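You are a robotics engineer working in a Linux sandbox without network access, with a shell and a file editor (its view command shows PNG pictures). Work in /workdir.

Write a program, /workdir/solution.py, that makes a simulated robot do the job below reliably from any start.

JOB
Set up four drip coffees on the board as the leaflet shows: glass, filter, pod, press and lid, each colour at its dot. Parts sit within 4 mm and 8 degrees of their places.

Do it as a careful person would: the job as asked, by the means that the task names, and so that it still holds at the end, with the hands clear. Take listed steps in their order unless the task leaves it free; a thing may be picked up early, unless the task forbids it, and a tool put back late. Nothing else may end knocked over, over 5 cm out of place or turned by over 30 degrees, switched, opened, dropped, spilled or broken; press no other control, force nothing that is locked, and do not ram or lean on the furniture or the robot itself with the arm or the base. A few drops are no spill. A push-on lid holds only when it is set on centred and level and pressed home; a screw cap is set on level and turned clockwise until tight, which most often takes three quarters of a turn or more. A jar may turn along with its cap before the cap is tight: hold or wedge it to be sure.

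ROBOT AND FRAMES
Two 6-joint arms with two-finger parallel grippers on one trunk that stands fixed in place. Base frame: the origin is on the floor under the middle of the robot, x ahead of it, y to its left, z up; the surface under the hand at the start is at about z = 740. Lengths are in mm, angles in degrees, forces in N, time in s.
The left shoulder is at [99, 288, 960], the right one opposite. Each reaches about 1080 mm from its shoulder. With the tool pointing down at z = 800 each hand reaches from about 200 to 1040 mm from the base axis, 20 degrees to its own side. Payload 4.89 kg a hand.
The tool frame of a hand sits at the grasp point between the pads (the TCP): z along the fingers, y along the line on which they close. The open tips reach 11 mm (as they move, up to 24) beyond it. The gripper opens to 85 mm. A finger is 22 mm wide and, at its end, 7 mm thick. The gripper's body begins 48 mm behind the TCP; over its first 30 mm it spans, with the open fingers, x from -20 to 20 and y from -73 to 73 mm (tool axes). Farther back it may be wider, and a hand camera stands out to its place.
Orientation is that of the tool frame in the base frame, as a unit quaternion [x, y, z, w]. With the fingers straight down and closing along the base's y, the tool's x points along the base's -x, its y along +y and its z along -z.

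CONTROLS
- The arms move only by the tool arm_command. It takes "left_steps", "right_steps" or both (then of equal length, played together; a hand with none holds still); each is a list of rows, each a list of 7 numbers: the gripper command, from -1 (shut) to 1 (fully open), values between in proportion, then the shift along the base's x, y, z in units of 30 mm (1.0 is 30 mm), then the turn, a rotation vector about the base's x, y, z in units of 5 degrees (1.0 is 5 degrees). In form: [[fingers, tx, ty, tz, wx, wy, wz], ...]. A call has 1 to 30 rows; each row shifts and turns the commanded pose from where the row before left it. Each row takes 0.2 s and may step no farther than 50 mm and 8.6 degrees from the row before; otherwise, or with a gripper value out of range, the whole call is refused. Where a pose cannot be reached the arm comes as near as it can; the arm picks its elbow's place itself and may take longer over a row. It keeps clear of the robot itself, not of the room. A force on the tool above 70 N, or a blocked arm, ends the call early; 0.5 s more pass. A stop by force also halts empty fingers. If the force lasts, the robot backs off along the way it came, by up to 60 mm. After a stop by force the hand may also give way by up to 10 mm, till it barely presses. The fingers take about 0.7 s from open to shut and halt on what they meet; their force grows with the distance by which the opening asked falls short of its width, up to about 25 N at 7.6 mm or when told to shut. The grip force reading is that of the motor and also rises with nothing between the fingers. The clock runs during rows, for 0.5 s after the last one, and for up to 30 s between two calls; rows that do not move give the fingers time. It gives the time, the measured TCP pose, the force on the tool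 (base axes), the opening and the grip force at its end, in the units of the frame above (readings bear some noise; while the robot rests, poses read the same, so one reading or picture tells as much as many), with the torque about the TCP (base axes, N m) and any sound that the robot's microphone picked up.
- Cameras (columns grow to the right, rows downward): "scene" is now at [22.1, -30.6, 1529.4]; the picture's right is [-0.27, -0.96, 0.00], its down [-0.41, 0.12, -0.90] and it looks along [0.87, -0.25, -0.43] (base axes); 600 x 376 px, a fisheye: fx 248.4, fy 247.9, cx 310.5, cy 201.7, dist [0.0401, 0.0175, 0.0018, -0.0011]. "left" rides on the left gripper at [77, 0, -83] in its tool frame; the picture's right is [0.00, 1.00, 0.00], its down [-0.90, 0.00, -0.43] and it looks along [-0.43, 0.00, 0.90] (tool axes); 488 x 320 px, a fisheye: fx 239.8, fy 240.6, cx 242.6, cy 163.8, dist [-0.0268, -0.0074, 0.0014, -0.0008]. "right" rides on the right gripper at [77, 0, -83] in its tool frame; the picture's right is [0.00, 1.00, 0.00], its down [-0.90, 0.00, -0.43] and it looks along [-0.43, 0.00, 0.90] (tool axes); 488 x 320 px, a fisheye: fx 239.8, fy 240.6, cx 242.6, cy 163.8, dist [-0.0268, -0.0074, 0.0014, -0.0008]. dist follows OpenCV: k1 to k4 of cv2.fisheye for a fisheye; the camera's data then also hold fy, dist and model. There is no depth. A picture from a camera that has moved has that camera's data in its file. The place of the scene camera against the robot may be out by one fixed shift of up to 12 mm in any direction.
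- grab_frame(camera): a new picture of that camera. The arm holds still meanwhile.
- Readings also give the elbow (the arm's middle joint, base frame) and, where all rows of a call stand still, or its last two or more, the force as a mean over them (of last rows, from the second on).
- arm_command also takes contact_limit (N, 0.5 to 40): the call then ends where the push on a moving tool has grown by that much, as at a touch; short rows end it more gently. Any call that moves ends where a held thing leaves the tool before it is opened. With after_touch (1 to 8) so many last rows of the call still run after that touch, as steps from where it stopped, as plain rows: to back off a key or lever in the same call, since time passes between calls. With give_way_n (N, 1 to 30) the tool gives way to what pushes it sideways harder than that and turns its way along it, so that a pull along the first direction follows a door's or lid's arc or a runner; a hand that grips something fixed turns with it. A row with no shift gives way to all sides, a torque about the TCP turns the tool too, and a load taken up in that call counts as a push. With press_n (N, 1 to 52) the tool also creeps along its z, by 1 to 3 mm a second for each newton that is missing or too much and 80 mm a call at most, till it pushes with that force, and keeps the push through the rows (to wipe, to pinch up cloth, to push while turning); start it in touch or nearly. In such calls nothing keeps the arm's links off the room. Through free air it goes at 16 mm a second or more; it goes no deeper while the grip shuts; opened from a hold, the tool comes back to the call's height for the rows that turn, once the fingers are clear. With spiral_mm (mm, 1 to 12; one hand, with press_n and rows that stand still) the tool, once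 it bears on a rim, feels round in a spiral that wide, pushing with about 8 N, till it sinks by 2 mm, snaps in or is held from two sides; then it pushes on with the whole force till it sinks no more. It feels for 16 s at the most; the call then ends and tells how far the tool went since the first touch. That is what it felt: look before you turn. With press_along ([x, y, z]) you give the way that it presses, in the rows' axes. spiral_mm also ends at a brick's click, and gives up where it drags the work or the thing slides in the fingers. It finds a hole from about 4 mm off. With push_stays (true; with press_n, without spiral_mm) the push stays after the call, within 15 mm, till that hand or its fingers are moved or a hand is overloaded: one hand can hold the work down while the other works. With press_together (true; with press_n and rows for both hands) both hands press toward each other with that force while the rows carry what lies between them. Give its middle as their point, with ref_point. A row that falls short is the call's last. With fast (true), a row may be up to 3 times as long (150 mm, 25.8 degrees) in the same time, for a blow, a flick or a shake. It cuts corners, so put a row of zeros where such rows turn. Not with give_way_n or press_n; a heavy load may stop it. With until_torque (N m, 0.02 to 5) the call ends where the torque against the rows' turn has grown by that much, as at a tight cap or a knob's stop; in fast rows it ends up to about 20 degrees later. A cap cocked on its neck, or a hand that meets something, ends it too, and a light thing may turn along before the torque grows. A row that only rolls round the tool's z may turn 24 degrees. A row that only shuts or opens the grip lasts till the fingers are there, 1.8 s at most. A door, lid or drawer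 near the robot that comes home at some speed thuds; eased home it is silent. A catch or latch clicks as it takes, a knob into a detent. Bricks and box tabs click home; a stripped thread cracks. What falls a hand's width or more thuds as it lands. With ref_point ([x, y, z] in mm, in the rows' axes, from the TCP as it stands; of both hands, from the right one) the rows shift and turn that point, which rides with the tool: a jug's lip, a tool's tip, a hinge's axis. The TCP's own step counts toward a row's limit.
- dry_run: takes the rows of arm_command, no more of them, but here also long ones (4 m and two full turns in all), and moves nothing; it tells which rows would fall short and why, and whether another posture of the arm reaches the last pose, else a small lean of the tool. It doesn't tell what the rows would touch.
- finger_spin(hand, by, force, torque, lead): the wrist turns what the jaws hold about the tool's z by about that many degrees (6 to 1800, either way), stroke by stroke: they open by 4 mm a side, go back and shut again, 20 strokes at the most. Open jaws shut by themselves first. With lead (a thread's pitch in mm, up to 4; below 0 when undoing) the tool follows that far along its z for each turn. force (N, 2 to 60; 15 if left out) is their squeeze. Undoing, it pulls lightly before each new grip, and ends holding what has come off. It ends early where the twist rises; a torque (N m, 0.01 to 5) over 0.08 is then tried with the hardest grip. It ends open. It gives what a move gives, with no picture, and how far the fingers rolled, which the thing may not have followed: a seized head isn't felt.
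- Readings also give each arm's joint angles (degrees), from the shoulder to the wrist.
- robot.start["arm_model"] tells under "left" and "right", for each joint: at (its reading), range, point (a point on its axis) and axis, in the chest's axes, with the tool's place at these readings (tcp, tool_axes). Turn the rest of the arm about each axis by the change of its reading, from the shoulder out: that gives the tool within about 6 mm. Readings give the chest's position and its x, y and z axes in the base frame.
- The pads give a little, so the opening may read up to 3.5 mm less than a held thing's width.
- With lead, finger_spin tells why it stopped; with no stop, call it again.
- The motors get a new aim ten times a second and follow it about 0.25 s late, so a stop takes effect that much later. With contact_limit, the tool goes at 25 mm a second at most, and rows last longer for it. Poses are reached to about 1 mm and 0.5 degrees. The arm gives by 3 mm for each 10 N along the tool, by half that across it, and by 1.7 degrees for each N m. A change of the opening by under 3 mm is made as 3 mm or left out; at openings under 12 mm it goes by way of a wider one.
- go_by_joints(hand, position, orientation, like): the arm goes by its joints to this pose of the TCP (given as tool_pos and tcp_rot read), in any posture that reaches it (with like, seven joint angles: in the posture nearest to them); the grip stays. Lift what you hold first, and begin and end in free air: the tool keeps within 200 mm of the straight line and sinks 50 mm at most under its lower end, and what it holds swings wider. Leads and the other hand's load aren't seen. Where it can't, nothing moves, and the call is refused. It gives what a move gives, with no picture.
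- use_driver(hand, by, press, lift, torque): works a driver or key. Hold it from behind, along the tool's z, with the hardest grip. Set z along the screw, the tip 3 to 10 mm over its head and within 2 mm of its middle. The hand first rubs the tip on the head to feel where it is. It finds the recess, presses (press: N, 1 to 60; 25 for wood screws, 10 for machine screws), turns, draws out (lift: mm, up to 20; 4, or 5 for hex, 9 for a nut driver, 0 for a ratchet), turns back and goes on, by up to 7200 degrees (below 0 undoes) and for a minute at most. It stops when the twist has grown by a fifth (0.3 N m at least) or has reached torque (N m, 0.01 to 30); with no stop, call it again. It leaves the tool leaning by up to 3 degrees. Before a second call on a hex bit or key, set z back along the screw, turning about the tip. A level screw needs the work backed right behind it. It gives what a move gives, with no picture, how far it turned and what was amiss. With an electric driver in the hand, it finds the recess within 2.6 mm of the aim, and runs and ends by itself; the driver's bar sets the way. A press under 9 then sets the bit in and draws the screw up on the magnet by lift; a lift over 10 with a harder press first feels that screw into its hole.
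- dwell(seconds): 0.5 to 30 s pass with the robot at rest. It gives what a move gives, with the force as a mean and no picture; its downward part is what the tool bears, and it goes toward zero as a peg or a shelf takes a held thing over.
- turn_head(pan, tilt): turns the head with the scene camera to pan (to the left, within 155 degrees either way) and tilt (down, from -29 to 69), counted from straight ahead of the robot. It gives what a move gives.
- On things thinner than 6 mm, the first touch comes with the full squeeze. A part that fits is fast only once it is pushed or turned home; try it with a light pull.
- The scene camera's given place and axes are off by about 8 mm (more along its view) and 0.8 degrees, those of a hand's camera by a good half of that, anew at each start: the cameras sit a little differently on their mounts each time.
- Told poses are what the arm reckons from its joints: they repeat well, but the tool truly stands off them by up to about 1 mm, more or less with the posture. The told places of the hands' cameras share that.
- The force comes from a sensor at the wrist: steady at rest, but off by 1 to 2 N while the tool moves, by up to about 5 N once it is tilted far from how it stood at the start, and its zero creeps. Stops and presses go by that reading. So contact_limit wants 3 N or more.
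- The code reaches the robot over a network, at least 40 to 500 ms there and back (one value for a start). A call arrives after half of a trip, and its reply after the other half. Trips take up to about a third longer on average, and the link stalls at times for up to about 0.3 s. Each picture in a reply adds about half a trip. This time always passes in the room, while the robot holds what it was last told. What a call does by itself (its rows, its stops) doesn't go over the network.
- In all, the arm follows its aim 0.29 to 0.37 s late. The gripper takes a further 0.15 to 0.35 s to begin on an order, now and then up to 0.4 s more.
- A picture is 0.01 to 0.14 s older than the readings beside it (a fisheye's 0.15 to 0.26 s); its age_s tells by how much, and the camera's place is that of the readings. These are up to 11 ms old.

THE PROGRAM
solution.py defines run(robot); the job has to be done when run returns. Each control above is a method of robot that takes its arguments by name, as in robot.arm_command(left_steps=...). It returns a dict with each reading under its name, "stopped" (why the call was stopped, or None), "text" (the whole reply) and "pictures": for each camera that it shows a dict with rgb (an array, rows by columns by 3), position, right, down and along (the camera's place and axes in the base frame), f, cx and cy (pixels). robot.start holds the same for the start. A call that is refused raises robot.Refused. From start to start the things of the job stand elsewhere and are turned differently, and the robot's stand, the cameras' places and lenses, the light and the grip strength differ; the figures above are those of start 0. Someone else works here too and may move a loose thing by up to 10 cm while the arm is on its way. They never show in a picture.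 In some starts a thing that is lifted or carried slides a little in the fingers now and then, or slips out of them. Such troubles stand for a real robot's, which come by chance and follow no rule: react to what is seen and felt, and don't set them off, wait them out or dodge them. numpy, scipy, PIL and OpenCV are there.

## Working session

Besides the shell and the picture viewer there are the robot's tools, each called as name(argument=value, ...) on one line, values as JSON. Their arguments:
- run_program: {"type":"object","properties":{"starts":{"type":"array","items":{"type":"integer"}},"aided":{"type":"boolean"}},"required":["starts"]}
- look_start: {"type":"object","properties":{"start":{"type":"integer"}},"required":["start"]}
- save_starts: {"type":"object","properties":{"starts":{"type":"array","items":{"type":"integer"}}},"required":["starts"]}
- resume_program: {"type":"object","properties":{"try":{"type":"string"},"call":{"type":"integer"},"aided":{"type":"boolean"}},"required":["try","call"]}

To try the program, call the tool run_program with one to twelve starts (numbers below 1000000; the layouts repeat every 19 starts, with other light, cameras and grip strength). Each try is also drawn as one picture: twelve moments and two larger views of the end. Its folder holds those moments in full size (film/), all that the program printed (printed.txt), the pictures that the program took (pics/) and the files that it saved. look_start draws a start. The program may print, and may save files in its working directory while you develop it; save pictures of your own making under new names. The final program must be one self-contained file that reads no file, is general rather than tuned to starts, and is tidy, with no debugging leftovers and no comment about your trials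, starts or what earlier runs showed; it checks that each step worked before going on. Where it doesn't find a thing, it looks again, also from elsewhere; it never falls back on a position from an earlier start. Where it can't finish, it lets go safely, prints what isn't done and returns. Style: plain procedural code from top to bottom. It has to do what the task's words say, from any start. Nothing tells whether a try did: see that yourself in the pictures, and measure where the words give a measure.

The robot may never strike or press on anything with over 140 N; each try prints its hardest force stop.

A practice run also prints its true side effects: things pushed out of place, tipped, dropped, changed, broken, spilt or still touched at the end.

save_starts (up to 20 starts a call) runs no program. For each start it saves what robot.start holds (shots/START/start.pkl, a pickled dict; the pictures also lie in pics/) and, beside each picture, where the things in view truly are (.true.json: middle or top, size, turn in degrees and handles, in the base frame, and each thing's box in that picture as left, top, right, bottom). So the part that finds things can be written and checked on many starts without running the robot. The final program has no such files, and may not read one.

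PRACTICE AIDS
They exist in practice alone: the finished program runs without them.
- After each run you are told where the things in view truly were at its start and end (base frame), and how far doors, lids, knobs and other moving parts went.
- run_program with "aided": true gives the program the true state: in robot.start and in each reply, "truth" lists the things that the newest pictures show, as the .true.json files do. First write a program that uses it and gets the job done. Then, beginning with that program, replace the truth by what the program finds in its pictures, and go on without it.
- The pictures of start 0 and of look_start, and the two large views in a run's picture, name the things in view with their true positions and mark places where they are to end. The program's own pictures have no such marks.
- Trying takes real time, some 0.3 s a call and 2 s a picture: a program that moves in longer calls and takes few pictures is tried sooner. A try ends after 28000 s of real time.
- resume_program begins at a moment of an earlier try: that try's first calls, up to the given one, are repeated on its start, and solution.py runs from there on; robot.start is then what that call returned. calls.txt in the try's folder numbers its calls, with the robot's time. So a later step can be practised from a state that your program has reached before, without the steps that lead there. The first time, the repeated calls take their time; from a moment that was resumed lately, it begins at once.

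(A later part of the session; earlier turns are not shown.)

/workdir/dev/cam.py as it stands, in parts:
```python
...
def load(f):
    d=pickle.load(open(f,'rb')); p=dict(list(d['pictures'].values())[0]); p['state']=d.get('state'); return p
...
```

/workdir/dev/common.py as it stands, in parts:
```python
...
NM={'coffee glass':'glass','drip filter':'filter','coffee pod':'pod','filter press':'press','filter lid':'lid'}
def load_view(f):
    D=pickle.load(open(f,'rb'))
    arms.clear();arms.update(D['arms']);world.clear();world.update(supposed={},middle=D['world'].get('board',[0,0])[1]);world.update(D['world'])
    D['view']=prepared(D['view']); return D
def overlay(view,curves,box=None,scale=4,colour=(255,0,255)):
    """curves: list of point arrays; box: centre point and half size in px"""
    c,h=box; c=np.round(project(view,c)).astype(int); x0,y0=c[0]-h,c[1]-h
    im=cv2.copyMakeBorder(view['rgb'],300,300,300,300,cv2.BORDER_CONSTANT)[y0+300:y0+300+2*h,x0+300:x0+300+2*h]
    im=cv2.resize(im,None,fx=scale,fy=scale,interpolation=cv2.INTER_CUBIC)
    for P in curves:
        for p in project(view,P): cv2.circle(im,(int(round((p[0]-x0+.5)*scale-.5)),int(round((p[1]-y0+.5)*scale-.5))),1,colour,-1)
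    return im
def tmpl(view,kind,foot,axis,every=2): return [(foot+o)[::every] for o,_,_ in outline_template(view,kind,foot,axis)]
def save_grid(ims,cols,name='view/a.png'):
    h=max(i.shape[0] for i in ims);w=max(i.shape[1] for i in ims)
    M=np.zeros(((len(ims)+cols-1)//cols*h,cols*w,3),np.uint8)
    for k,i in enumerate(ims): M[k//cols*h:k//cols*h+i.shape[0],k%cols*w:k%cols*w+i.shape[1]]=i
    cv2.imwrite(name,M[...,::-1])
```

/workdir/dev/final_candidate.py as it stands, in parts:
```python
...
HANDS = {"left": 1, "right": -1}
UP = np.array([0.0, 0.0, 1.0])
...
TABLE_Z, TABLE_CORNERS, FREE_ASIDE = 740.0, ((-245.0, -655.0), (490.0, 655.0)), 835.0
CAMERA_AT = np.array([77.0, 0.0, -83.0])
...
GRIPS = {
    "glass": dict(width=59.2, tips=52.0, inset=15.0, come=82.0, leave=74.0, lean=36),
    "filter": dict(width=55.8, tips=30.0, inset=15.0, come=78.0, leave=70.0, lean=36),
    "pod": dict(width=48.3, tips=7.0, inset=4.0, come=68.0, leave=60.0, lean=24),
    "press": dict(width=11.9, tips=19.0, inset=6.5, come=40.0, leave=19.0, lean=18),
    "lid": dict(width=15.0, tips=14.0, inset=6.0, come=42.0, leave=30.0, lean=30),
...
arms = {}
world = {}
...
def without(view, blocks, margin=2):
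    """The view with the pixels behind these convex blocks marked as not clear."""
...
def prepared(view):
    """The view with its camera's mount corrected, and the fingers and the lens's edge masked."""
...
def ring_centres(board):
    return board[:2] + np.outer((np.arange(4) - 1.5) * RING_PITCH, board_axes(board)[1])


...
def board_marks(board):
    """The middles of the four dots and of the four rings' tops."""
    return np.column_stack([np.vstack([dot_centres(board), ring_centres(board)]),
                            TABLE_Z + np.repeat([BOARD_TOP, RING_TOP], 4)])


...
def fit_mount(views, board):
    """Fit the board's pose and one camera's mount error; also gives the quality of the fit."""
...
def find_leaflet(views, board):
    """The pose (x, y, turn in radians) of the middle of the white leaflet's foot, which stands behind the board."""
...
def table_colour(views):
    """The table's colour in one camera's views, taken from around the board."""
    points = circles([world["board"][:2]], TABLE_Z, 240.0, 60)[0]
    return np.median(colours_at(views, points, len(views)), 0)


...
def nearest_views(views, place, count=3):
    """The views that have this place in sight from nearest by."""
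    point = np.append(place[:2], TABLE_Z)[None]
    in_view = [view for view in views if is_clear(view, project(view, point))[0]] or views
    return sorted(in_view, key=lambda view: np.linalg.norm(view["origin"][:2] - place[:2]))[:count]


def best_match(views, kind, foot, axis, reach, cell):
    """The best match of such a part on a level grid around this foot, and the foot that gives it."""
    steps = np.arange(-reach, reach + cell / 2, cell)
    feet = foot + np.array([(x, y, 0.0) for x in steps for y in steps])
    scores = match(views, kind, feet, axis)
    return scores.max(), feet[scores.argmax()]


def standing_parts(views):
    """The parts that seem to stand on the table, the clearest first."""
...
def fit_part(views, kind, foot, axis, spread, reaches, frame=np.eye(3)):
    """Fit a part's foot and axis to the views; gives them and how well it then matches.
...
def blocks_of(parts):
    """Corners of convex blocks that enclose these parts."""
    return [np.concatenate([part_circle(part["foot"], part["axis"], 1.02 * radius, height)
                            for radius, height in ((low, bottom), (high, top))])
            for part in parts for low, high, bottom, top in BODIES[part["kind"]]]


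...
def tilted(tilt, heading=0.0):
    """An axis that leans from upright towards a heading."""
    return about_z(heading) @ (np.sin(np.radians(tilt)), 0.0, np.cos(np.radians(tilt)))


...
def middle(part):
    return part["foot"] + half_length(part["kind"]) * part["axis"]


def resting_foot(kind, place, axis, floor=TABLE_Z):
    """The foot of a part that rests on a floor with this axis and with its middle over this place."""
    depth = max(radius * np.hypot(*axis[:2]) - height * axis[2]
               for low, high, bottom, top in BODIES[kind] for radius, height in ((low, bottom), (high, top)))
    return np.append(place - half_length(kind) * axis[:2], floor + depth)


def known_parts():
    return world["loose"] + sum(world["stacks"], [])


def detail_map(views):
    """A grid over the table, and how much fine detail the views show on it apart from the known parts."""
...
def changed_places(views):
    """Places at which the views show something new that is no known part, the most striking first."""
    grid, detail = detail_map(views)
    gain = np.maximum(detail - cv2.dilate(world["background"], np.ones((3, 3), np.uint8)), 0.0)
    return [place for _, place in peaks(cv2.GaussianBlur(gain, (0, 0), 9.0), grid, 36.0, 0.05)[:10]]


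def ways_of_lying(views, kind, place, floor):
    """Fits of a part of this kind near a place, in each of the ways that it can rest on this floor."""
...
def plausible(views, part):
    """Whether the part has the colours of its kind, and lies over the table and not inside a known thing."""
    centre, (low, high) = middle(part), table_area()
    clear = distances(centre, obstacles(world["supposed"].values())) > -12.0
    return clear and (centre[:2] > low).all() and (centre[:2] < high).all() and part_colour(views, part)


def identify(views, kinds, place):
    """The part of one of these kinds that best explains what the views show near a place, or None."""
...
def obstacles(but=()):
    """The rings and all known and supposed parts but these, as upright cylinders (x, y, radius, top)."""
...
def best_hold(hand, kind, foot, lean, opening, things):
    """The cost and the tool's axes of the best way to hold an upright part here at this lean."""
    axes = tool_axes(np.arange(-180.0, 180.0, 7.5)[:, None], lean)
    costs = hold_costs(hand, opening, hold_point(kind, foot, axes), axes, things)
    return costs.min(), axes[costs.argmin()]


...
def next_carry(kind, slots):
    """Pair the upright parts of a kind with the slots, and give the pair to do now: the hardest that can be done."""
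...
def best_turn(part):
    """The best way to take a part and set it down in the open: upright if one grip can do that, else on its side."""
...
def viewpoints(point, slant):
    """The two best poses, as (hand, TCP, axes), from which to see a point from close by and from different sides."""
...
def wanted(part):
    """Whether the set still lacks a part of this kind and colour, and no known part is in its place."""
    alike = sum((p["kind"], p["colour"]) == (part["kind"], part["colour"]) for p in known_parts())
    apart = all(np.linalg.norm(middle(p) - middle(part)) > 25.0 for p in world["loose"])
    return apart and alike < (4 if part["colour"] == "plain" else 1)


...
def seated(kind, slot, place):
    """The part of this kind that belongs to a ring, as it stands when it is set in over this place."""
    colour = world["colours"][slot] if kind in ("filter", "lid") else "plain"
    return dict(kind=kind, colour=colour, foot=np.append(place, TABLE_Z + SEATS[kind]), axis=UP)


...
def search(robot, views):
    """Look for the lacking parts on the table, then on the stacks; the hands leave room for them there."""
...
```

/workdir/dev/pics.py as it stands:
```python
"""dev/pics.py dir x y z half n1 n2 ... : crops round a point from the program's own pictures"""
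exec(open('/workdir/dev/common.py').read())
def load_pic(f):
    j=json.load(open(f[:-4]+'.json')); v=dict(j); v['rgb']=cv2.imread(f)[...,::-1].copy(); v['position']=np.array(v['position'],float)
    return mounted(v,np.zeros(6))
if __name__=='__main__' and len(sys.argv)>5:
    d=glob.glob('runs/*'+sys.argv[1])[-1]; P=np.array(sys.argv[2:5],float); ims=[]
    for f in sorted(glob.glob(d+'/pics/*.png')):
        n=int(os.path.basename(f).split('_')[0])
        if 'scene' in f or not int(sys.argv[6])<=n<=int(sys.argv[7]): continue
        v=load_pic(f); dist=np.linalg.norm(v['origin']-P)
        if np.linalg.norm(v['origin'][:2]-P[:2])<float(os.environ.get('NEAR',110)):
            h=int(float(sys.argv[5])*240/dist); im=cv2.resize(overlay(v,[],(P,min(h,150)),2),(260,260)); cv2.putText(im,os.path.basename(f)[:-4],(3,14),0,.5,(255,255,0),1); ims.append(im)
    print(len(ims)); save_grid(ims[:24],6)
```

View /workdir/view/a.png

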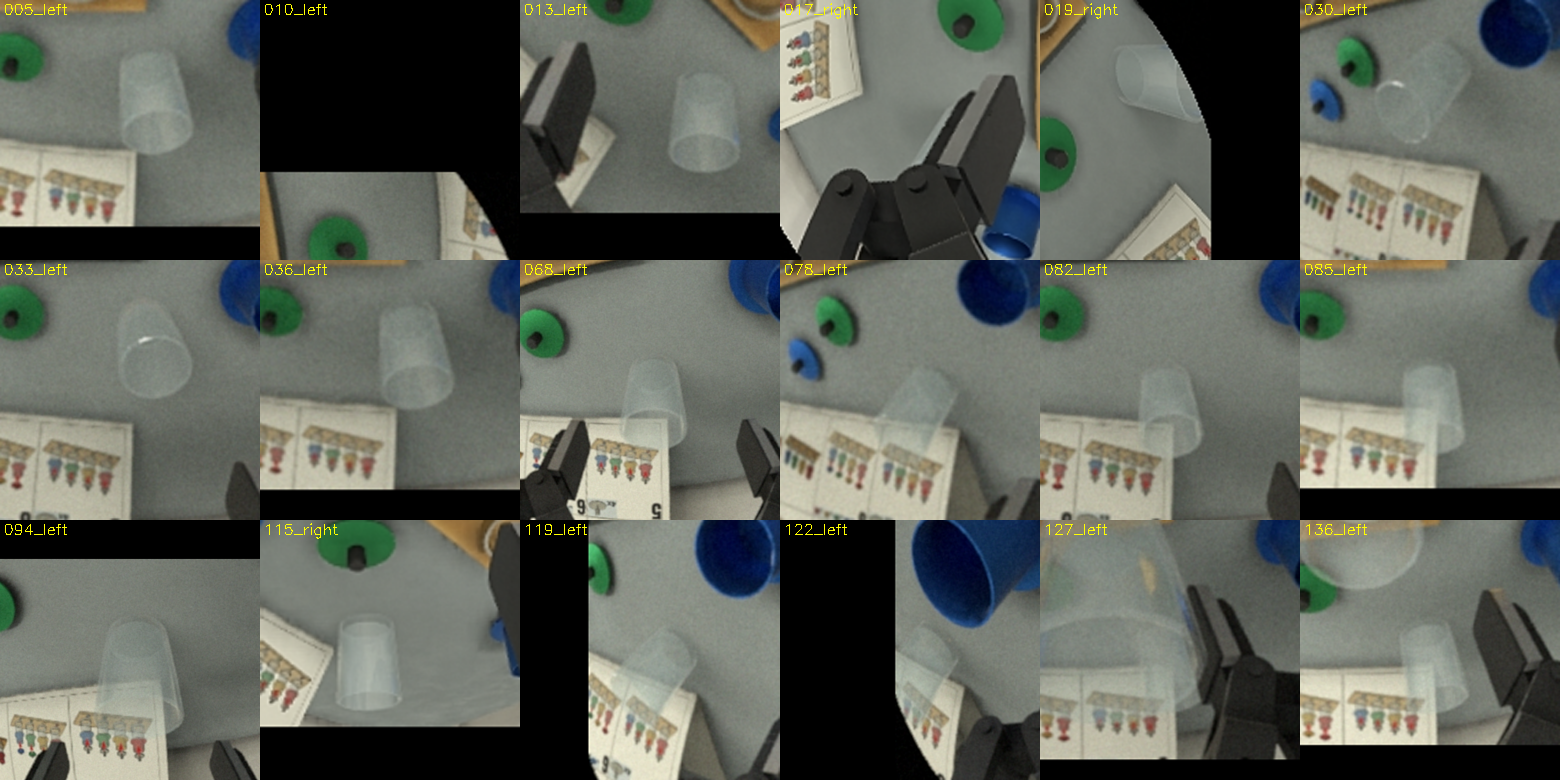

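```bash
cd /workdir && cat > dev/t_191.py <<'F'
import sys; A=sys.argv[1:]; sys.argv=sys.argv[:1]
exec(open('/workdir/dev/pics.py').read())
d='runs/021_start191'
def pics(lo,hi):
    out=[]
    for f in sorted(glob.glob(d+'/pics/*.png'),key=lambda f:int(os.path.basename(f).split('_')[0])):
        n=int(os.path.basename(f).split('_')[0])
        if 'scene' in f or not lo<=n<=hi: continue
        j=json.load(open(f[:-4]+'.json')); r,dn,al=(np.array(j[k]) for k in('right','down','along'))
        ax=np.column_stack([-.9*dn-.43*al,r,-.43*dn+.9*al]); ax=Rotation.from_matrix(ax).as_matrix(); c=np.array(j['position'])
        v=dict(j,rgb=cv2.imread(f)[...,::-1].copy(),position=c,hand='left' if 'left' in f else 'right',tool=c-ax@CAMERA_AT,axes=ax,opening=85.0,id=n)
        out.append(prepared(v))
    return out
for h in HANDS: arms[h]={'mount':np.zeros(6)}
world.update(middle=0.0, loose=[], stacks=[[], [], [], []], supposed={}, bumps=[])
board=np.array([802.5,0,0.003]); world['board']=board
V=pics(1,19)
for h in HANDS:
    b,arms[h]['mount'],q=fit_mount([v for v in V if v['hand']==h],board); print(h,b,q)
world['board']=b
V=pics(1,19)
for h in HANDS: arms[h]['table']=table_colour([v for v in V if v['hand']==h])
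S=pics(20,43); print([v['id'] for v in S])
world['leaflet']=find_leaflet(S,b); print('leaflet',world['leaflet'])
P=standing_parts(S)
for p in P:
    if wanted(p): world['loose'].append(p)
corners = [part["foot"] for part in world["loose"][:16]] + list(board_marks(world["board"]))
world["area"] = Delaunay(np.array(corners)[:, :2])
for p in world['loose']: print(p['kind'],p['colour'],p['foot'].round())
pickle.dump((dict(world),dict(arms)),open('/tmp/w191.pkl','wb'))
F
python3 dev/t_191.py
```

```text
left [ 8.02630494e+02 -3.90438568e-01 -9.62246871e-04] 0.7532580734969564
right [ 8.03235617e+02 -2.36736525e-01 -8.13559647e-04] 0.8952019703049316
[23, 24, 26, 27, 30, 31, 33, 34, 36, 37, 40, 41]
leaflet [ 1.04142900e+03 -3.22015968e+00 -1.13446401e-01]
lid yellow [ 654. -289.  740.]
lid red [ 710. -412.  740.]
filter red [ 781. -293.  740.]
filter green [ 900. -477.  740.]
pod plain [648. 225. 740.]
lid blue [955. -12. 740.]
filter blue [882. 324. 740.]
pod plain [727. 398. 740.]
pod plain [633. 322. 740.]
pod plain [635. 134. 740.]
lid green [911.  83. 740.]
filter yellow [741. 285. 740.]
glass plain [914. 438. 740.]
glass plain [ 980. -340.  740.]
glass plain [ 922. -229.  740.]
glass plain [931. 212. 740.]
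press plain [ 649. -210.  740.]
press plain [639. -35. 740.]
press plain [657.  50. 740.]
press plain [ 673. -115.  740.]
```

```bash
cd /workdir && cat > dev/t_191b.py <<'F'
exec(open('/workdir/dev/common.py').read())
W,Ar=pickle.load(open('/tmp/w191.pkl','rb')); world.update(W); arms.update(Ar)
world['loose']=[p for p in world['loose'] if p['kind']!='glass']
R=ring_centres(world['board'])
for s in (0,1,3): world['stacks'][s].append(seated('glass',s,R[s]))
g=dict(kind='glass',colour='plain',foot=np.array([1004.,195,740]),axis=UP); world['loose'].append(g)
grip=GRIPS['glass']
for hand in HANDS:
  for lean in range(0,49,6):
    a=best_hold(hand,'glass',g['foot'],lean,grip['come'],obstacles([g]))
    b=best_hold(hand,'glass',np.append(R[2],758),lean,grip['leave'],obstacles([]))
    print(hand,lean,'%.1f %.1f'%(a[0],b[0]))
print(next_carry('glass',[2])); print(best_turn(g))
F
python3 dev/t_191b.py; NEAR=400 python3 dev/pics.py 021_start191 1004 195 783 110 137 260
```

```text
left 0 inf 0.5
left 6 inf 0.2
left 12 inf 0.3
left 18 11.5 0.4
left 24 4.1 0.4
left 30 0.6 1.5
left 36 0.0 4.8
left 42 0.0 5.3
left 48 0.0 5.6
right 0 inf 9.3
right 6 inf 2.4
right 12 inf 0.2
right 18 inf 0.3
right 24 inf 0.3
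right 30 inf 1.5
right 36 inf 4.7
right 42 inf 5.3
right 48 inf 5.6
18Traceback (most recent call last):
  File "/workdir/dev/t_191b.py", line 13, in <module>
    print(next_carry('glass',[2])); print(best_turn(g))
          ~~~~~~~~~~^^^^^^^^^^^^^
  File "/workdir/src/f_plan.py", line 92, in next_carry
    costs = np.array([[min(carry["cost"], 1e3) if part["colour"] in ("plain", world["colours"][slot]) else 1e4
                                                                              ~~~~~^^^^^^^^^^^
KeyError: 'colours'
```

View /workdir/view/a.png

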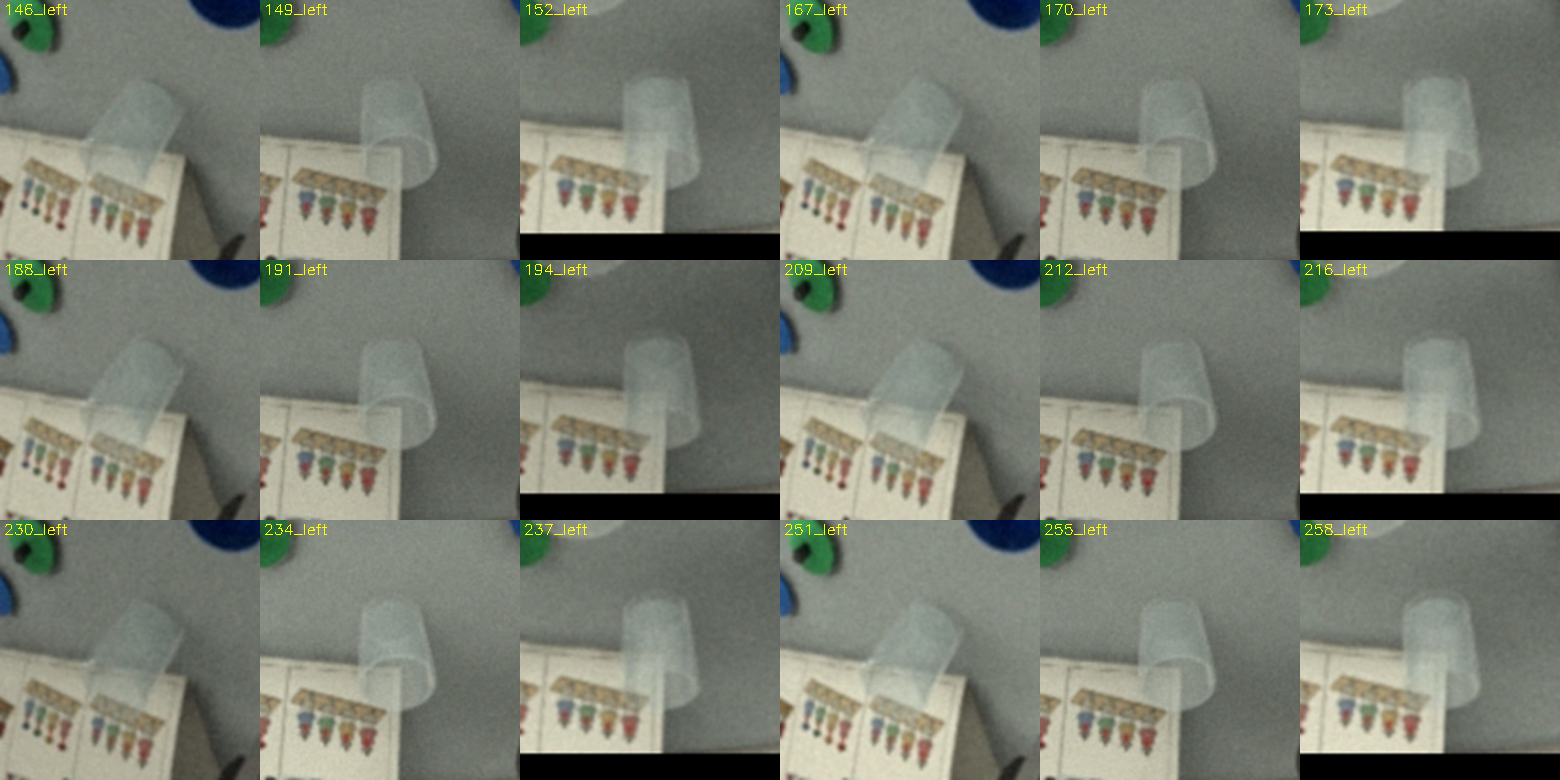

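```bash
cd /workdir && cat > dev/t_191c.py <<'F'
src=open('/workdir/dev/t_191.py').read()
exec(src[:src.index("for h in HANDS: arms[h]={")])
W,Ar=pickle.load(open('/tmp/w191.pkl','rb')); world.update(W); arms.update(Ar)
world['colours']=('red','yellow','green','blue')
world['background']=detail_map(pics(20,43))[1]
world['loose']=[p for p in world['loose'] if not (p['kind']=='glass' and (p['foot'][1]<-300 or abs(p['foot'][1]-212)<9))]
R=ring_centres(world['board']); world['stacks'][0].append(seated('glass',0,R[0]))
S=pics(69,92); print([v['id'] for v in S])
pl=changed_places(S); print(np.round(pl))
def show(p): return None if p is None else (p['foot'].round(),p['axis'].round(2),round(float(p['score']),3))
p=identify(nearest_views(S,pl[0]),['glass'],pl[0]); print('far',show(p))
C=pics(94,94)
q=identify(C,['glass'],middle(p)[:2]); print('close',show(q))
for f in ways_of_lying(C,'glass',middle(p)[:2],TABLE_Z): print('  ',show(f),plausible(C,f))
for f in ways_of_lying(nearest_views(S,pl[0]),'glass',pl[0],TABLE_Z): print(' far ',show(f),plausible(C,f))
for f in ways_of_lying(C+nearest_views(S,pl[0]),'glass',pl[0],TABLE_Z): print(' both ',show(f),plausible(C,f))
world['loose'].append(p); print([(h,a.round()) for h,a,_ in viewpoints(middle(p),17.5)])
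save_grid([overlay(v,tmpl(v,'glass',x['foot'],x['axis']),(middle(x),h),s) for v,x,h,s in ((C[0],q,90,3),(nearest_views(S,pl[0])[0],p,54,5))],2)
F
python3 dev/t_191c.py
```

```text
[72, 73, 75, 76, 78, 79, 82, 83, 85, 86, 88, 89]
[[1000.  223.]
 [1098.  237.]]
far (array([1004.,  195.,  825.]), array([ 0., -0., -1.]), 0.573)
close (array([1007.,  195.,  825.]), array([ 0., -0., -1.]), 0.505)
   (array([1002.,  196.,  740.]), array([0., 0., 1.]), 0.476) plain
   (array([1053.,  207.,  767.]), array([-0.53, -0.85,  0.03]), 0.328) plain
   (array([990., 201., 767.]), array([-0.19, -0.98,  0.03]), 0.311) plain
   (array([980., 196., 767.]), array([1.  , 0.01, 0.03]), 0.316) plain
   (array([1011.,  134.,  767.]), array([0.47, 0.88, 0.03]), 0.295) plain
   (array([1007.,  195.,  825.]), array([ 0., -0., -1.]), 0.505) plain
 far  (array([1003.,  194.,  740.]), array([0., 0., 1.]), 0.489) plain
 far  (array([985., 193., 767.]), array([0.99, 0.17, 0.03]), 0.357) plain
 far  (array([1069.,  208.,  767.]), array([-0.98, -0.19,  0.03]), 0.361) plain
 far  (array([1071.,  197.,  767.]), array([-1.  , -0.03,  0.03]), 0.318) plain
 far  (array([1064.,  209.,  767.]), array([-0.86, -0.51,  0.03]), 0.248) plain
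 far  (array([1004.,  195.,  825.]), array([ 0., -0., -1.]), 0.573) plain
 both  (array([1003.,  195.,  740.]), array([0., 0., 1.]), 0.492) plain
 both  (array([1069.,  207.,  767.]), array([-0.98, -0.18,  0.03]), 0.311) plain
 both  (array([983., 192., 767.]), array([0.99, 0.17, 0.03]), 0.303) plain
 both  (array([1070.,  198.,  767.]), array([-1.  , -0.05,  0.03]), 0.322) plain
 both  (array([982., 195., 767.]), array([1.  , 0.02, 0.03]), 0.286) plain
 both  (array([1004.,  195.,  825.]), array([ 0., -0., -1.]), 0.544) plain
[('left', array([991., 199., 861.]))]
```

View /workdir/view/a.png

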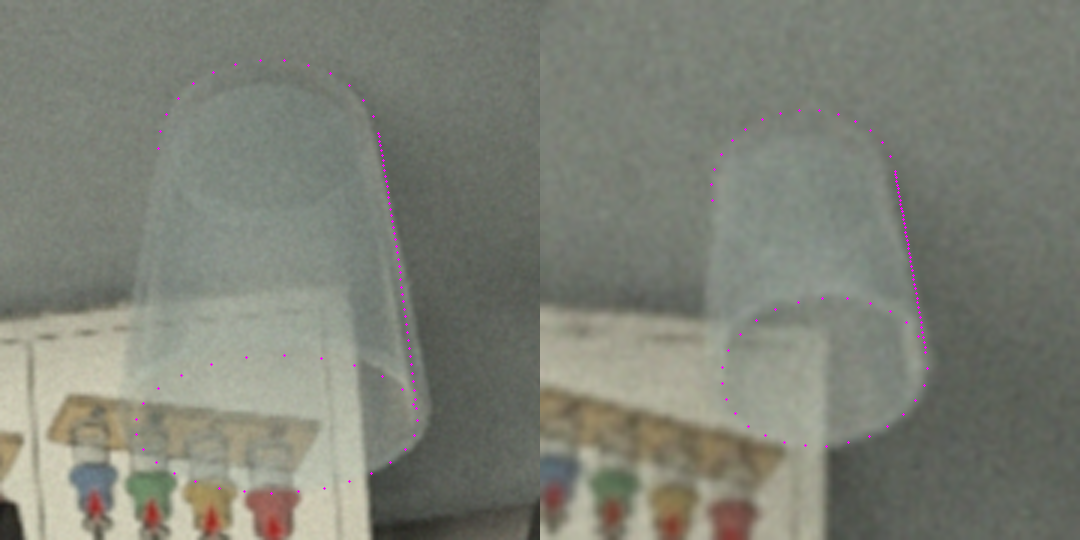

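```bash
cd /workdir && cat dev/t_idall.py; cat dev/mess.py | head -60; grep -h "identify" runs/*/log.txt | grep "kind:glass" | grep -o "axis:\[[^]]*\]" | awk -F, '{z=$3+0; if (z>0.9) u++; else if (z<-0.9) d++; else s++} END {print "up",u,"down",d,"side",s}'; grep -l "kind:glass foot:[^ ]* axis:\[[^]]*,-1.000\]" runs/*/log.txt; ls runs | sed 's/_start.*//' | uniq -c
```

```text
exec(open('/workdir/dev/common.py').read())
import re
from multiprocessing import Pool
def job(x):
    d,l=x
    V=[]
    for i in re.findall(r'view(\d+)',l): D=load_view(d+'/v%04d.pkl'%int(i));V.append(D['view'])
    if D['caller']!='look_closely': return
    world['loose'].pop(); k=re.search(r'\) \((\w+)\)',l)[1]
    p=identify(V,[k],D['loc']['point'][:2])
    m=re.search(r'foot:\[([^\]]*)\] axis:\[([^\]]*)\]',l)
    old=m and dict(kind=k,foot=np.array(eval(m[1])),axis=np.array(eval(m[2])))
    if p and old and np.linalg.norm(middle(p)-middle(old))<3 and p['axis']@old['axis']>0.99: return 'same %s %.2f'%(k,p['score'])
    f=lambda p:p and '%s t%d h%d s%.2f'%(middle(p).round(0),np.degrees(np.arccos(np.clip(p['axis'][2],-1,1))),np.degrees(np.arctan2(p['axis'][1],p['axis'][0])),p.get('score',0))
    T=[(t['centre'],t['tilt']) for t in (D['truth'] or []) if NM[t['name']]==k and np.linalg.norm(np.array(t['centre'][:2])-D['loc']['point'][:2])<40]
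    return 'DIFF %s:%d %s old %s new %s truth %s'%(d[5:],int(i)-1,k,f(old),f(p),T)
J=[(d,l) for d in sys.argv[1:] for l in open(d+'/log.txt') if re.search(r'identify \(\(view\d+ view\d+\) \(\w+\)',l)]
R=[r for r in Pool(os.cpu_count()).map(job,J) if r]
print(len(R)); print('\n'.join(r for r in R if r[0]=='D'))
for k in STEPS: print(k,sorted(float(r.split()[-1]) for r in R if r.startswith('same '+k))[:8])


# ================= practice harness: lays parts on their side or upside down to practise the recovery
MOST_ROUNDS, MOST_SETBACKS = 150, 22
import inspect as _i2
_SRC = open('solution.py').read() if False else '''@@BEST_TURN@@'''
_SRC = _SRC.replace('def best_turn(part):', 'def _mess_turn(part, target, spots):').replace('free_places(part)', 'spots')
_SRC = _SRC.replace('if abs(tilt) <= SAFE_TILTS[kind]:', 'if False:').replace('abs(abs(tilt) - RESTS[kind][0]) <= 3.0 and not stands(part)', 'abs(abs(tilt) - target) <= 5.0').replace('if abs(tilt) > SAFE_TILTS[kind]:', 'if False:')
exec(_SRC)
_advance = advance
_ms = {'rng': None, 'done': set()}
def advance(robot, kind):
    if _ms['rng'] is None: _ms['rng'] = np.random.default_rng(int(abs(world['board'][0] * 1000)))
    rng = _ms['rng']; left = [p for p in world['loose'] if p['kind'] == kind]
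    key = (kind, sum(len(s) for s in world['stacks']))
    if key not in _ms['done'] and left and all(p['axis'][2] > 0.9 for p in left):
        _ms['done'].add(key)
        if rng.random() < {'glass': 0.3, 'filter': 0.25, 'pod': 0.3, 'press': 0.35, 'lid': 0.35}[kind]:
            part = left[rng.integers(len(left))]; moved = False
            targets = [{'glass': 88, 'filter': 95, 'pod': 88, 'press': 98, 'lid': 102}[kind]] + [176] * int(kind in ('glass', 'filter', 'pod') and rng.random() < 0.65)
            for target in targets:
                spots = middle(part)[:2] + rng.normal(0, 45, (60, 2))
                room = distances(np.column_stack([spots, np.full(60, TABLE_Z)]), obstacles([part]))
                spots = spots[(room > (56 if kind in ('glass', 'filter') else 34)) & (world['area'].find_simplex(spots) >= 0)][:5]
                keep = GRIPS[kind]['lean']; GRIPS[kind]['lean'] = 54
                turn = _mess_turn(part, target, spots) if len(spots) else None
                GRIPS[kind]['lean'] = keep
                if not turn: break
                moved = True
                if not turn_over(robot, turn): part = None; break
                part = world['loose'][-1]
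            if moved:
                if part: forget(part)
                _log.write('DROP %s %s\n' % (kind, targets))
                return False
    return _advance(robot, kind)
up 48 down 15 side 121
runs/007_start106/log.txt
runs/007_start108/log.txt
runs/008_start106/log.txt
runs/008_start107/log.txt
runs/008_start108/log.txt
runs/008_start110/log.txt
runs/011_start124/log.txt
runs/011_start125/log.txt
runs/011_start126/log.txt
runs/011_start127/log.txt
runs/011_start128/log.txt
runs/012_start131/log.txt
runs/012_start132/log.txt
runs/012_start136/log.txt
runs/013_start148/log.txt
runs/014_start149/log.txt
runs/014_start150/log.txt
runs/014_start151/log.txt
runs/014_start154/log.txt
runs/014_start155/log.txt
runs/014_start156/log.txt
runs/017_start159/log.txt
runs/018_start106/log.txt
runs/018_start108/log.txt
runs/018_start138/log.txt
runs/019_start141/log.txt
      1 002
      1 004
      1 005
     10 006
      4 007
      6 008
     12 009
      4 010
      6 011
      8 012
     12 013
      8 014
     12 015
      2 016
      2 017
      3 018
      1 019
     12 020
     12 021
```

```bash
cd /workdir && cat > dev/t_gap.py <<'F'
exec(open('/workdir/dev/common.py').read())
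import re
from multiprocessing import Pool
def job(x):
    d,l,prev=x
    V=[]
    ids=re.findall(r'view(\d+)',l)
    try:
        for i in ids: D=load_view(d+'/v%04d.pkl'%int(i));V.append(D['view'])
    except Exception as e: return
    m=re.search(r'foot:\[([^\]]*)\] axis:\[([^\]]*)\]',l)
    old=dict(kind='glass',foot=np.array(eval(m[1])),axis=np.array(eval(m[2])))
    if abs(old['axis'][2])<0.9: return
    world['loose']=[p for p in world['loose'] if np.linalg.norm(middle(p)-middle(old))>45]
    place=middle(old)[:2]
    V=[without(v,blocks_of(known_parts())) for v in V]
    floor=middle(old)[2]-42.7
    sc=[]
    for ax in (UP,tilted(180.0)):
        _,foot=best_match(V,'glass',resting_foot('glass',place,ax,floor),ax,12.0,3.0)
        sc.append(fit_part(V,'glass',foot,ax,(3,3,0,0,0,5),(4,3,2))[2])
    T=[t['tilt'] for t in (D['truth'] or []) if NM[t['name']]=='glass' and np.linalg.norm(np.array(t['centre'][:2])-place)<30]
    return (round(float(sc[1]-sc[0]),3),'%s:%s %s up %.2f down %.2f truth %s %s'%(d[5:],ids[0],D['caller'][:6],sc[0],sc[1],T,prev))
J=[]
for d in sorted(glob.glob('runs/0*')):
    if not os.path.exists(d+'/log.txt'): continue
    prev=''
    for l in open(d+'/log.txt'):
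        if l.startswith('DROP'): prev=l.strip()
        if re.search(r'identify \(\(view\d+',l) and 'kind:glass foot' in l.split('->')[-1]: J.append((d,l,prev))
for r in sorted(r for r in Pool(os.cpu_count()).map(job,J) if r): print(r)
F
python3 dev/t_gap.py 2>&1 | tail -70
```

```text
(-0.137, '011_start127:269 look_c up 0.76 down 0.62 truth [0] DROP glass at [769.0,285.1,918.6]')
(-0.126, '018_start106:168 look_c up 0.74 down 0.62 truth [] ')
(-0.125, '011_start128:171 look_c up 0.81 down 0.68 truth [0] DROP glass at [852.9,-555.4,919.3]')
(-0.118, '012_start133:159 look_c up 0.71 down 0.60 truth [0] DROP glass [88]')
(-0.117, '017_start159:249 look_c up 0.73 down 0.62 truth [] DROP forget-glass')
(-0.115, '012_start132:61 look_c up 0.81 down 0.70 truth [0] ')
(-0.113, '014_start154:236 look_c up 0.66 down 0.55 truth [0] DROP glass at [799.1,438.7,918.8]')
(-0.112, '013_start148:156 look_c up 0.70 down 0.59 truth [0] ')
(-0.098, '011_start126:172 look_c up 0.79 down 0.69 truth [0] DROP glass at [745.8,-485.2,919.8]')
(-0.098, '012_start136:180 look_c up 0.77 down 0.67 truth [0] ')
(-0.097, '018_start138:149 look_c up 0.80 down 0.71 truth [] DROP glass at [709.9,438.0,822.1]')
(-0.096, '014_start149:286 look_c up 0.74 down 0.64 truth [0] DROP glass at [776.8,-147.6,934.1]')
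(-0.093, '011_start127:232 look_c up 0.77 down 0.68 truth [0] DROP glass at [769.0,285.1,918.6]')
(-0.092, '011_start127:136 look_c up 0.72 down 0.63 truth [0] DROP glass at [827.6,-331.7,918.3]')
(-0.089, '012_start132:307 look_c up 0.79 down 0.70 truth [0] DROP glass [88, 176]')
(-0.087, '012_start131:203 look_c up 0.79 down 0.70 truth [0] DROP glass [88, 176]')
(-0.087, '014_start149:199 look_c up 0.79 down 0.70 truth [0] DROP glass at [798.3,-197.6,920.6]')
(-0.079, '011_start124:166 look_c up 0.73 down 0.65 truth [0] DROP glass at [881.7,281.6,922.6]')
(-0.079, '012_start132:189 look_c up 0.79 down 0.71 truth [0] DROP glass [88]')
(-0.076, '011_start123:602 look_c up 0.72 down 0.65 truth [0] DROP glass at [845.3,-397.3,918.2]')
(-0.074, '018_start108:120 look_c up 0.74 down 0.67 truth [] DROP glass at [659.8,620.4,838.4]')
(-0.066, '014_start150:499 look_c up 0.56 down 0.49 truth [0] DROP glass at [859.5,-464.9,921.6]')
(-0.064, '014_start150:380 look_f up 0.48 down 0.42 truth [0] DROP glass at [800.2,20.6,920.3]')
(-0.06, '014_start155:65 look_c up 0.70 down 0.64 truth [0] ')
(-0.052, '012_start134:155 look_c up 0.62 down 0.56 truth [0] DROP glass [88, 176]')
(-0.049, '014_start151:195 look_c up 0.77 down 0.72 truth [0] DROP glass at [746.7,329.4,918.8]')
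(-0.046, '014_start156:169 look_c up 0.78 down 0.73 truth [0] DROP glass at [816.9,-367.3,920.8]')
(-0.044, '013_start147:66 look_f up 0.65 down 0.60 truth [0] ')
(-0.043, '012_start136:83 look_c up 0.76 down 0.72 truth [0] ')
(-0.039, '014_start154:277 look_c up 0.78 down 0.74 truth [0] DROP glass at [799.1,438.7,918.8]')
(-0.034, '014_start154:319 look_c up 0.71 down 0.68 truth [0] DROP glass at [799.1,438.7,918.8]')
(-0.032, '011_start125:105 look_c up 0.66 down 0.63 truth [0] DROP glass at [842.1,-287.6,918.8]')
(-0.031, '014_start150:209 look_c up 0.59 down 0.56 truth [0] DROP glass at [800.2,20.6,920.3]')
(-0.031, '019_start141:174 look_c up 0.59 down 0.55 truth [] DROP forget-glass')
(-0.026, '013_start147:79 look_c up 0.65 down 0.63 truth [0] ')
(-0.023, '011_start125:95 look_f up 0.51 down 0.49 truth [0] DROP glass at [842.1,-287.6,918.8]')
(-0.021, '014_start154:116 look_f up 0.34 down 0.32 truth [] DROP glass at [876.3,302.0,918.0]')
(-0.019, '018_start108:72 look_c up 0.77 down 0.75 truth [] DROP glass at [659.8,620.4,838.4]')
(-0.017, '011_start127:125 look_f up 0.79 down 0.77 truth [0] DROP glass at [827.6,-331.7,918.3]')
(-0.014, '014_start150:393 look_c up 0.53 down 0.51 truth [0] DROP glass at [800.2,20.6,920.3]')
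(-0.013, '012_start132:47 look_f up 0.81 down 0.80 truth [0] ')
(-0.009, '019_start141:163 look_f up 0.65 down 0.64 truth [] DROP forget-glass')
(-0.006, '014_start156:209 look_c up 0.63 down 0.62 truth [0] DROP glass at [816.9,-367.3,920.8]')
(0.007, '012_start136:72 look_f up 0.82 down 0.83 truth [0] ')
(0.01, '018_start108:58 look_f up 0.86 down 0.87 truth [] DROP glass at [659.8,620.4,838.4]')
(0.011, '017_start159:330 look_f up 0.50 down 0.51 truth [] DROP forget-glass')
(0.016, '018_start108:110 look_f up 0.80 down 0.82 truth [] DROP glass at [659.8,620.4,838.4]')
(0.02, '014_start154:308 look_f up 0.63 down 0.65 truth [0] DROP glass at [799.1,438.7,918.8]')
(0.026, '014_start155:52 look_f up 0.65 down 0.67 truth [0] ')
(0.027, '017_start159:294 look_f up 0.57 down 0.60 truth [] DROP forget-glass')
(0.041, '017_start159:121 look_f up 0.40 down 0.44 truth [] ')
(0.043, '017_start159:131 look_c up 0.34 down 0.39 truth [] ')
(0.053, '017_start159:330 look_f up 0.35 down 0.41 truth [] DROP forget-glass')
(0.054, '017_start159:307 look_c up 0.30 down 0.35 truth [] DROP forget-glass')
(0.058, '017_start159:209 look_c up 0.38 down 0.43 truth [] DROP forget-glass')
(0.093, '017_start159:98 look_c up 0.28 down 0.37 truth [] ')
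(0.114, '014_start154:150 look_f up 0.24 down 0.36 truth [] DROP glass at [799.1,438.7,918.8]')
(0.183, '012_start131:127 look_f up 0.64 down 0.83 truth [180] DROP glass [88, 176]')
(0.248, '012_start132:249 look_f up 0.51 down 0.76 truth [180] DROP glass [88, 176]')
(0.27, '012_start132:234 look_c up 0.52 down 0.79 truth [180] DROP glass [88]')
(0.295, '012_start132:259 look_c up 0.52 down 0.81 truth [180] DROP glass [88, 176]')
(0.317, '012_start131:138 look_c up 0.51 down 0.83 truth [180] DROP glass [88, 176]')
(0.359, '012_start131:113 look_c up 0.46 down 0.82 truth [180] ')
```

```bash
cd /workdir && rm -rf src_ctx6 && cp -r src src_ctx6 && ls dev; ls shots | head -30; nproc; cat dev/forget.py; cat dev/drop.py; cat dev/summ.py
```

```text
build.sh
cal0.py
cam.py
collect_run.py
common.py
drop.py
evid.py
ex.py
fake.py
fallen.py
final_candidate.py
forget.py
lay.py
lg.sh
lib0.py
mess.py
mont.py
moves.py
ov0.py
pics.py
prof.py
proof.py
seat.py
seat2.py
summ.py
sv.py
t_191.py
t_191b.py
t_191c.py
t_acc.py
t_acc2.py
t_board.py
t_col.py
t_det.py
t_exs.py
t_fall.py
t_fall2.py
t_fall3.py
t_first.py
t_gap.py
t_hand.py
t_id.py
t_idall.py
t_insp.py
t_lab.py
t_lab2.py
t_lab3.py
t_leaf.py
t_plan.py
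t_q.py
t_q2.py
t_q3.py
t_q4.py
t_room.py
t_sc.py
t_sc2.py
t_sc3.py
t_tk.py
t_turn.py
t_turn2.py
tmp.py
tracer.py
wall.py
why.py
0
1
10
11
12
13
14
15
16
17
18
2
3
4
5
6
7
8
9
2

_co = carry_out
_cnt = {}
def carry_out(robot, carry):
    ok = _co(robot, carry)
    k = carry['part']['kind']
    _cnt[k] = _cnt.get(k, 0) + bool(ok)
    if ok and _cnt[k] == 2:
        world['stacks'][carry['slot']].pop()
        _log.write('DROP forget-%s\n' % k)
        return False
    return ok


# ================= practice harness: lets go of parts in mid-air to practise the recovery
MOST_ROUNDS, MOST_SETBACKS = 150, 30
_put = put
_dr = {'rng': None, 'n': 0, 'done': set()}
def put(robot, hand, load, axes, slot):
    if _dr['rng'] is None: _dr['rng'] = np.random.default_rng(int(abs(world['board'][0] * 1000)))
    rng = _dr['rng']; key = (load['kind'], slot)
    if key not in _dr['done'] and rng.random() < 0.3 and arms[hand]['at'][0] < 900:
        _dr['done'].add(key)
        point = np.append(ring_centres(world['board'])[slot], TABLE_Z + ENTRIES[load['kind']]) - axes @ load['foot']
        start, ax = arms[hand]['aim']
        share = rng.uniform(0.1, 0.8) if rng.random() < 0.5 else 0.0
        h = travel_height(hand, point, axes, load) if share else min(travel_height(hand, point, axes, load), start[2] + 110)
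        at = np.append((start + share * (point - start))[:2], h)
        yaw = np.degrees(np.arctan2(-ax[0, 1], ax[1, 1])); lean = np.degrees(np.arcsin(-ax[2, 0]))
        for _ in range(30):
            to = tool_axes(yaw + rng.uniform(-70, 70), rng.choice([-1, 1]) * rng.uniform(25, 54))
            if abs(np.degrees(np.arcsin(-to[2, 0])) - lean) > 30 and hold_costs(hand, 85.0, at[None], to[None], obstacles(), 20.0)[0] < np.inf: break
        else: to = ax
        if move(robot, {hand: (within_reach(hand, np.append(start[:2], h), ax), ax)}) and move(robot, {hand: (within_reach(hand, at, to), to)}):
            set_fingers(robot, hand, 85.0)
            _log.write('DROP %s at %s\n' % (load['kind'], _fmt(at)))
        holding(robot, hand)
        return None
    _dr['done'].add(key)
    return _put(robot, hand, load, axes, slot)
import sys,re,glob,math
def tilt(s):
    m=re.search(r'axis:\[[^,]*,[^,]*,([^\]]*)\]',s); return int(round(math.degrees(math.acos(max(-1,min(1,float(m[1])))))))
def xy(s): return ','.join('%d'%float(v) for v in re.search(r'foot:\[([^\]]*)\]',s)[1].split(',')[:2])
for d in sys.argv[1:]:
    L=open(d+'/log.txt').read(); ls=L.strip().split('\n')
    ev=[];cur='';last='';tr=''
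    for i,l in enumerate(ls):
        t=l.strip()
        m=re.match(r'> (take|put|set_down) \( (\w)\w+ \{kind:(\w+)',t)
        if m: cur=m[1]+' '+m[3]
        m=re.search(r'#(\d+) t',l)
        if m: last=m[1]
        if t.startswith('look view') and 'closely' in t: tr=t
        if 'left the tool' in l: ev.append('\n  SLIP %s #%s'%(cur,last))
        elif t.startswith('DROP'): ev.append('\n  DROP %s #%s'%(t.split()[1],last)); cur=''
        elif 'STOP' in l and 'as much as was asked' not in l: ev.append('STOP %s #%s %s'%(cur,last,l.split('STOP')[1][:60]))
        elif re.match(r'(take|put)\s+-> None',t) and cur: ev.append('fail %s #%s'%(cur,last))
        elif re.match(r'> (survey|inspect)',t): ev.append(t.split()[1][:4])
        elif t.startswith('> turn_over'): ev.append('T(%s %s>%s c%d)'%(re.search(r'kind:(\w+)',t)[1],*[re.search(k+r':yl\([^,]*,([^.]*)',t)[1] for k in('take','put')],float(re.search(r'cost:([\d.]+)',t)[1])))
        elif t.startswith('best_turn') and t.endswith('None'): ev.append('noturn')
        elif t.startswith('examine'):
            p=ls[i-1]; ev.append('ex#%s:'%last+('%s %d@%s s%s'%(re.search(r'kind:(\w+)',p)[1],tilt(p),xy(p),re.search(r'score:([\d.]+)',p)[1]) if 'kind:' in p else 'none')+('' if 'True' in t else '!'))
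    print(d[5:],ls[-1][:60],'lowers',L.count('lower ('),'|',', '.join(ev)[:int(__import__('os').environ.get('W',1300))])
```

```bash
cd /workdir && cat dev/moves.py; echo ------; cat dev/t_plan.py; echo -----; python3 dev/moves.py 2>&1 | tail -5 | cut -c1-300
```

```text
exec(open('/workdir/dev/common.py').read())
for d in sys.argv[1:]:
    last={}
    for f in sorted(glob.glob(d+'/v*.pkl')):
        D=pickle.load(open(f,'rb'))
        if not last: print(d,D['truth'][0].keys())
        for t in D['truth'] or []:
            c=np.array(t['centre']); L=last.setdefault(t['name'],[])
            if c[2]<795 and not any(np.linalg.norm(c-x)<3 for x in L):
                if int(f[-8:-4])>29: print('  ',f[-8:-4],D['caller'],t['name'],c,t.get('tilt'),'tool',D['view']['tool'].round())
                L.append(c)
------
exec(open('/workdir/dev/common.py').read())
def yl(a): return int(round(np.degrees(np.arctan2(-a[0,1],a[1,1])))),int(round(np.degrees(np.arcsin(-a[2,0]))))
def seat(k,s): return np.append(ring_centres(world['board'])[s],TABLE_Z+SEATS[k])
for d in sys.argv[1:]:
    C,L,b=pickle.load(open(d+'/parts.pkl','rb'))
    world.update(board=b,leaflet=L,loose=sum([[dict(c,axis=UP) for c in C if c['kind']==k][:4] for k in STEPS],[]),stacks=[[],[],[],[]],colours=['blue','green','yellow','red'])
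    out='%s %d,%d'%(d[-3:],b[0],b[1]);t=time.time()
    for k in STEPS:
        out+=' |'
        while slots:=[s for s in range(4) if len(world['stacks'][s])==STEPS.index(k)]:
            c=next_carry(k,slots)
            if not c:
                out+=' FAIL%s%s'%(slots,[tuple(int(x) for x in p['foot'][:2]) for p in world['loose'] if p['kind']==k])
                for s in slots: world['stacks'][s].append(dict(kind=k,foot=seat(k,s),axis=UP))
                world['loose']=[p for p in world['loose'] if p['kind']!=k]
                break
            out+=' %s%d(%.0f)'%(c['hand'][0],yl(c['take'])[1],c['cost'])
            world['loose']=[p for p in world['loose'] if p is not c['part']]
            world['stacks'][c['slot']].append(dict(c['part'],foot=seat(k,c['slot'])))
    print(out,'%.0fs'%(time.time()-t))
-----
```

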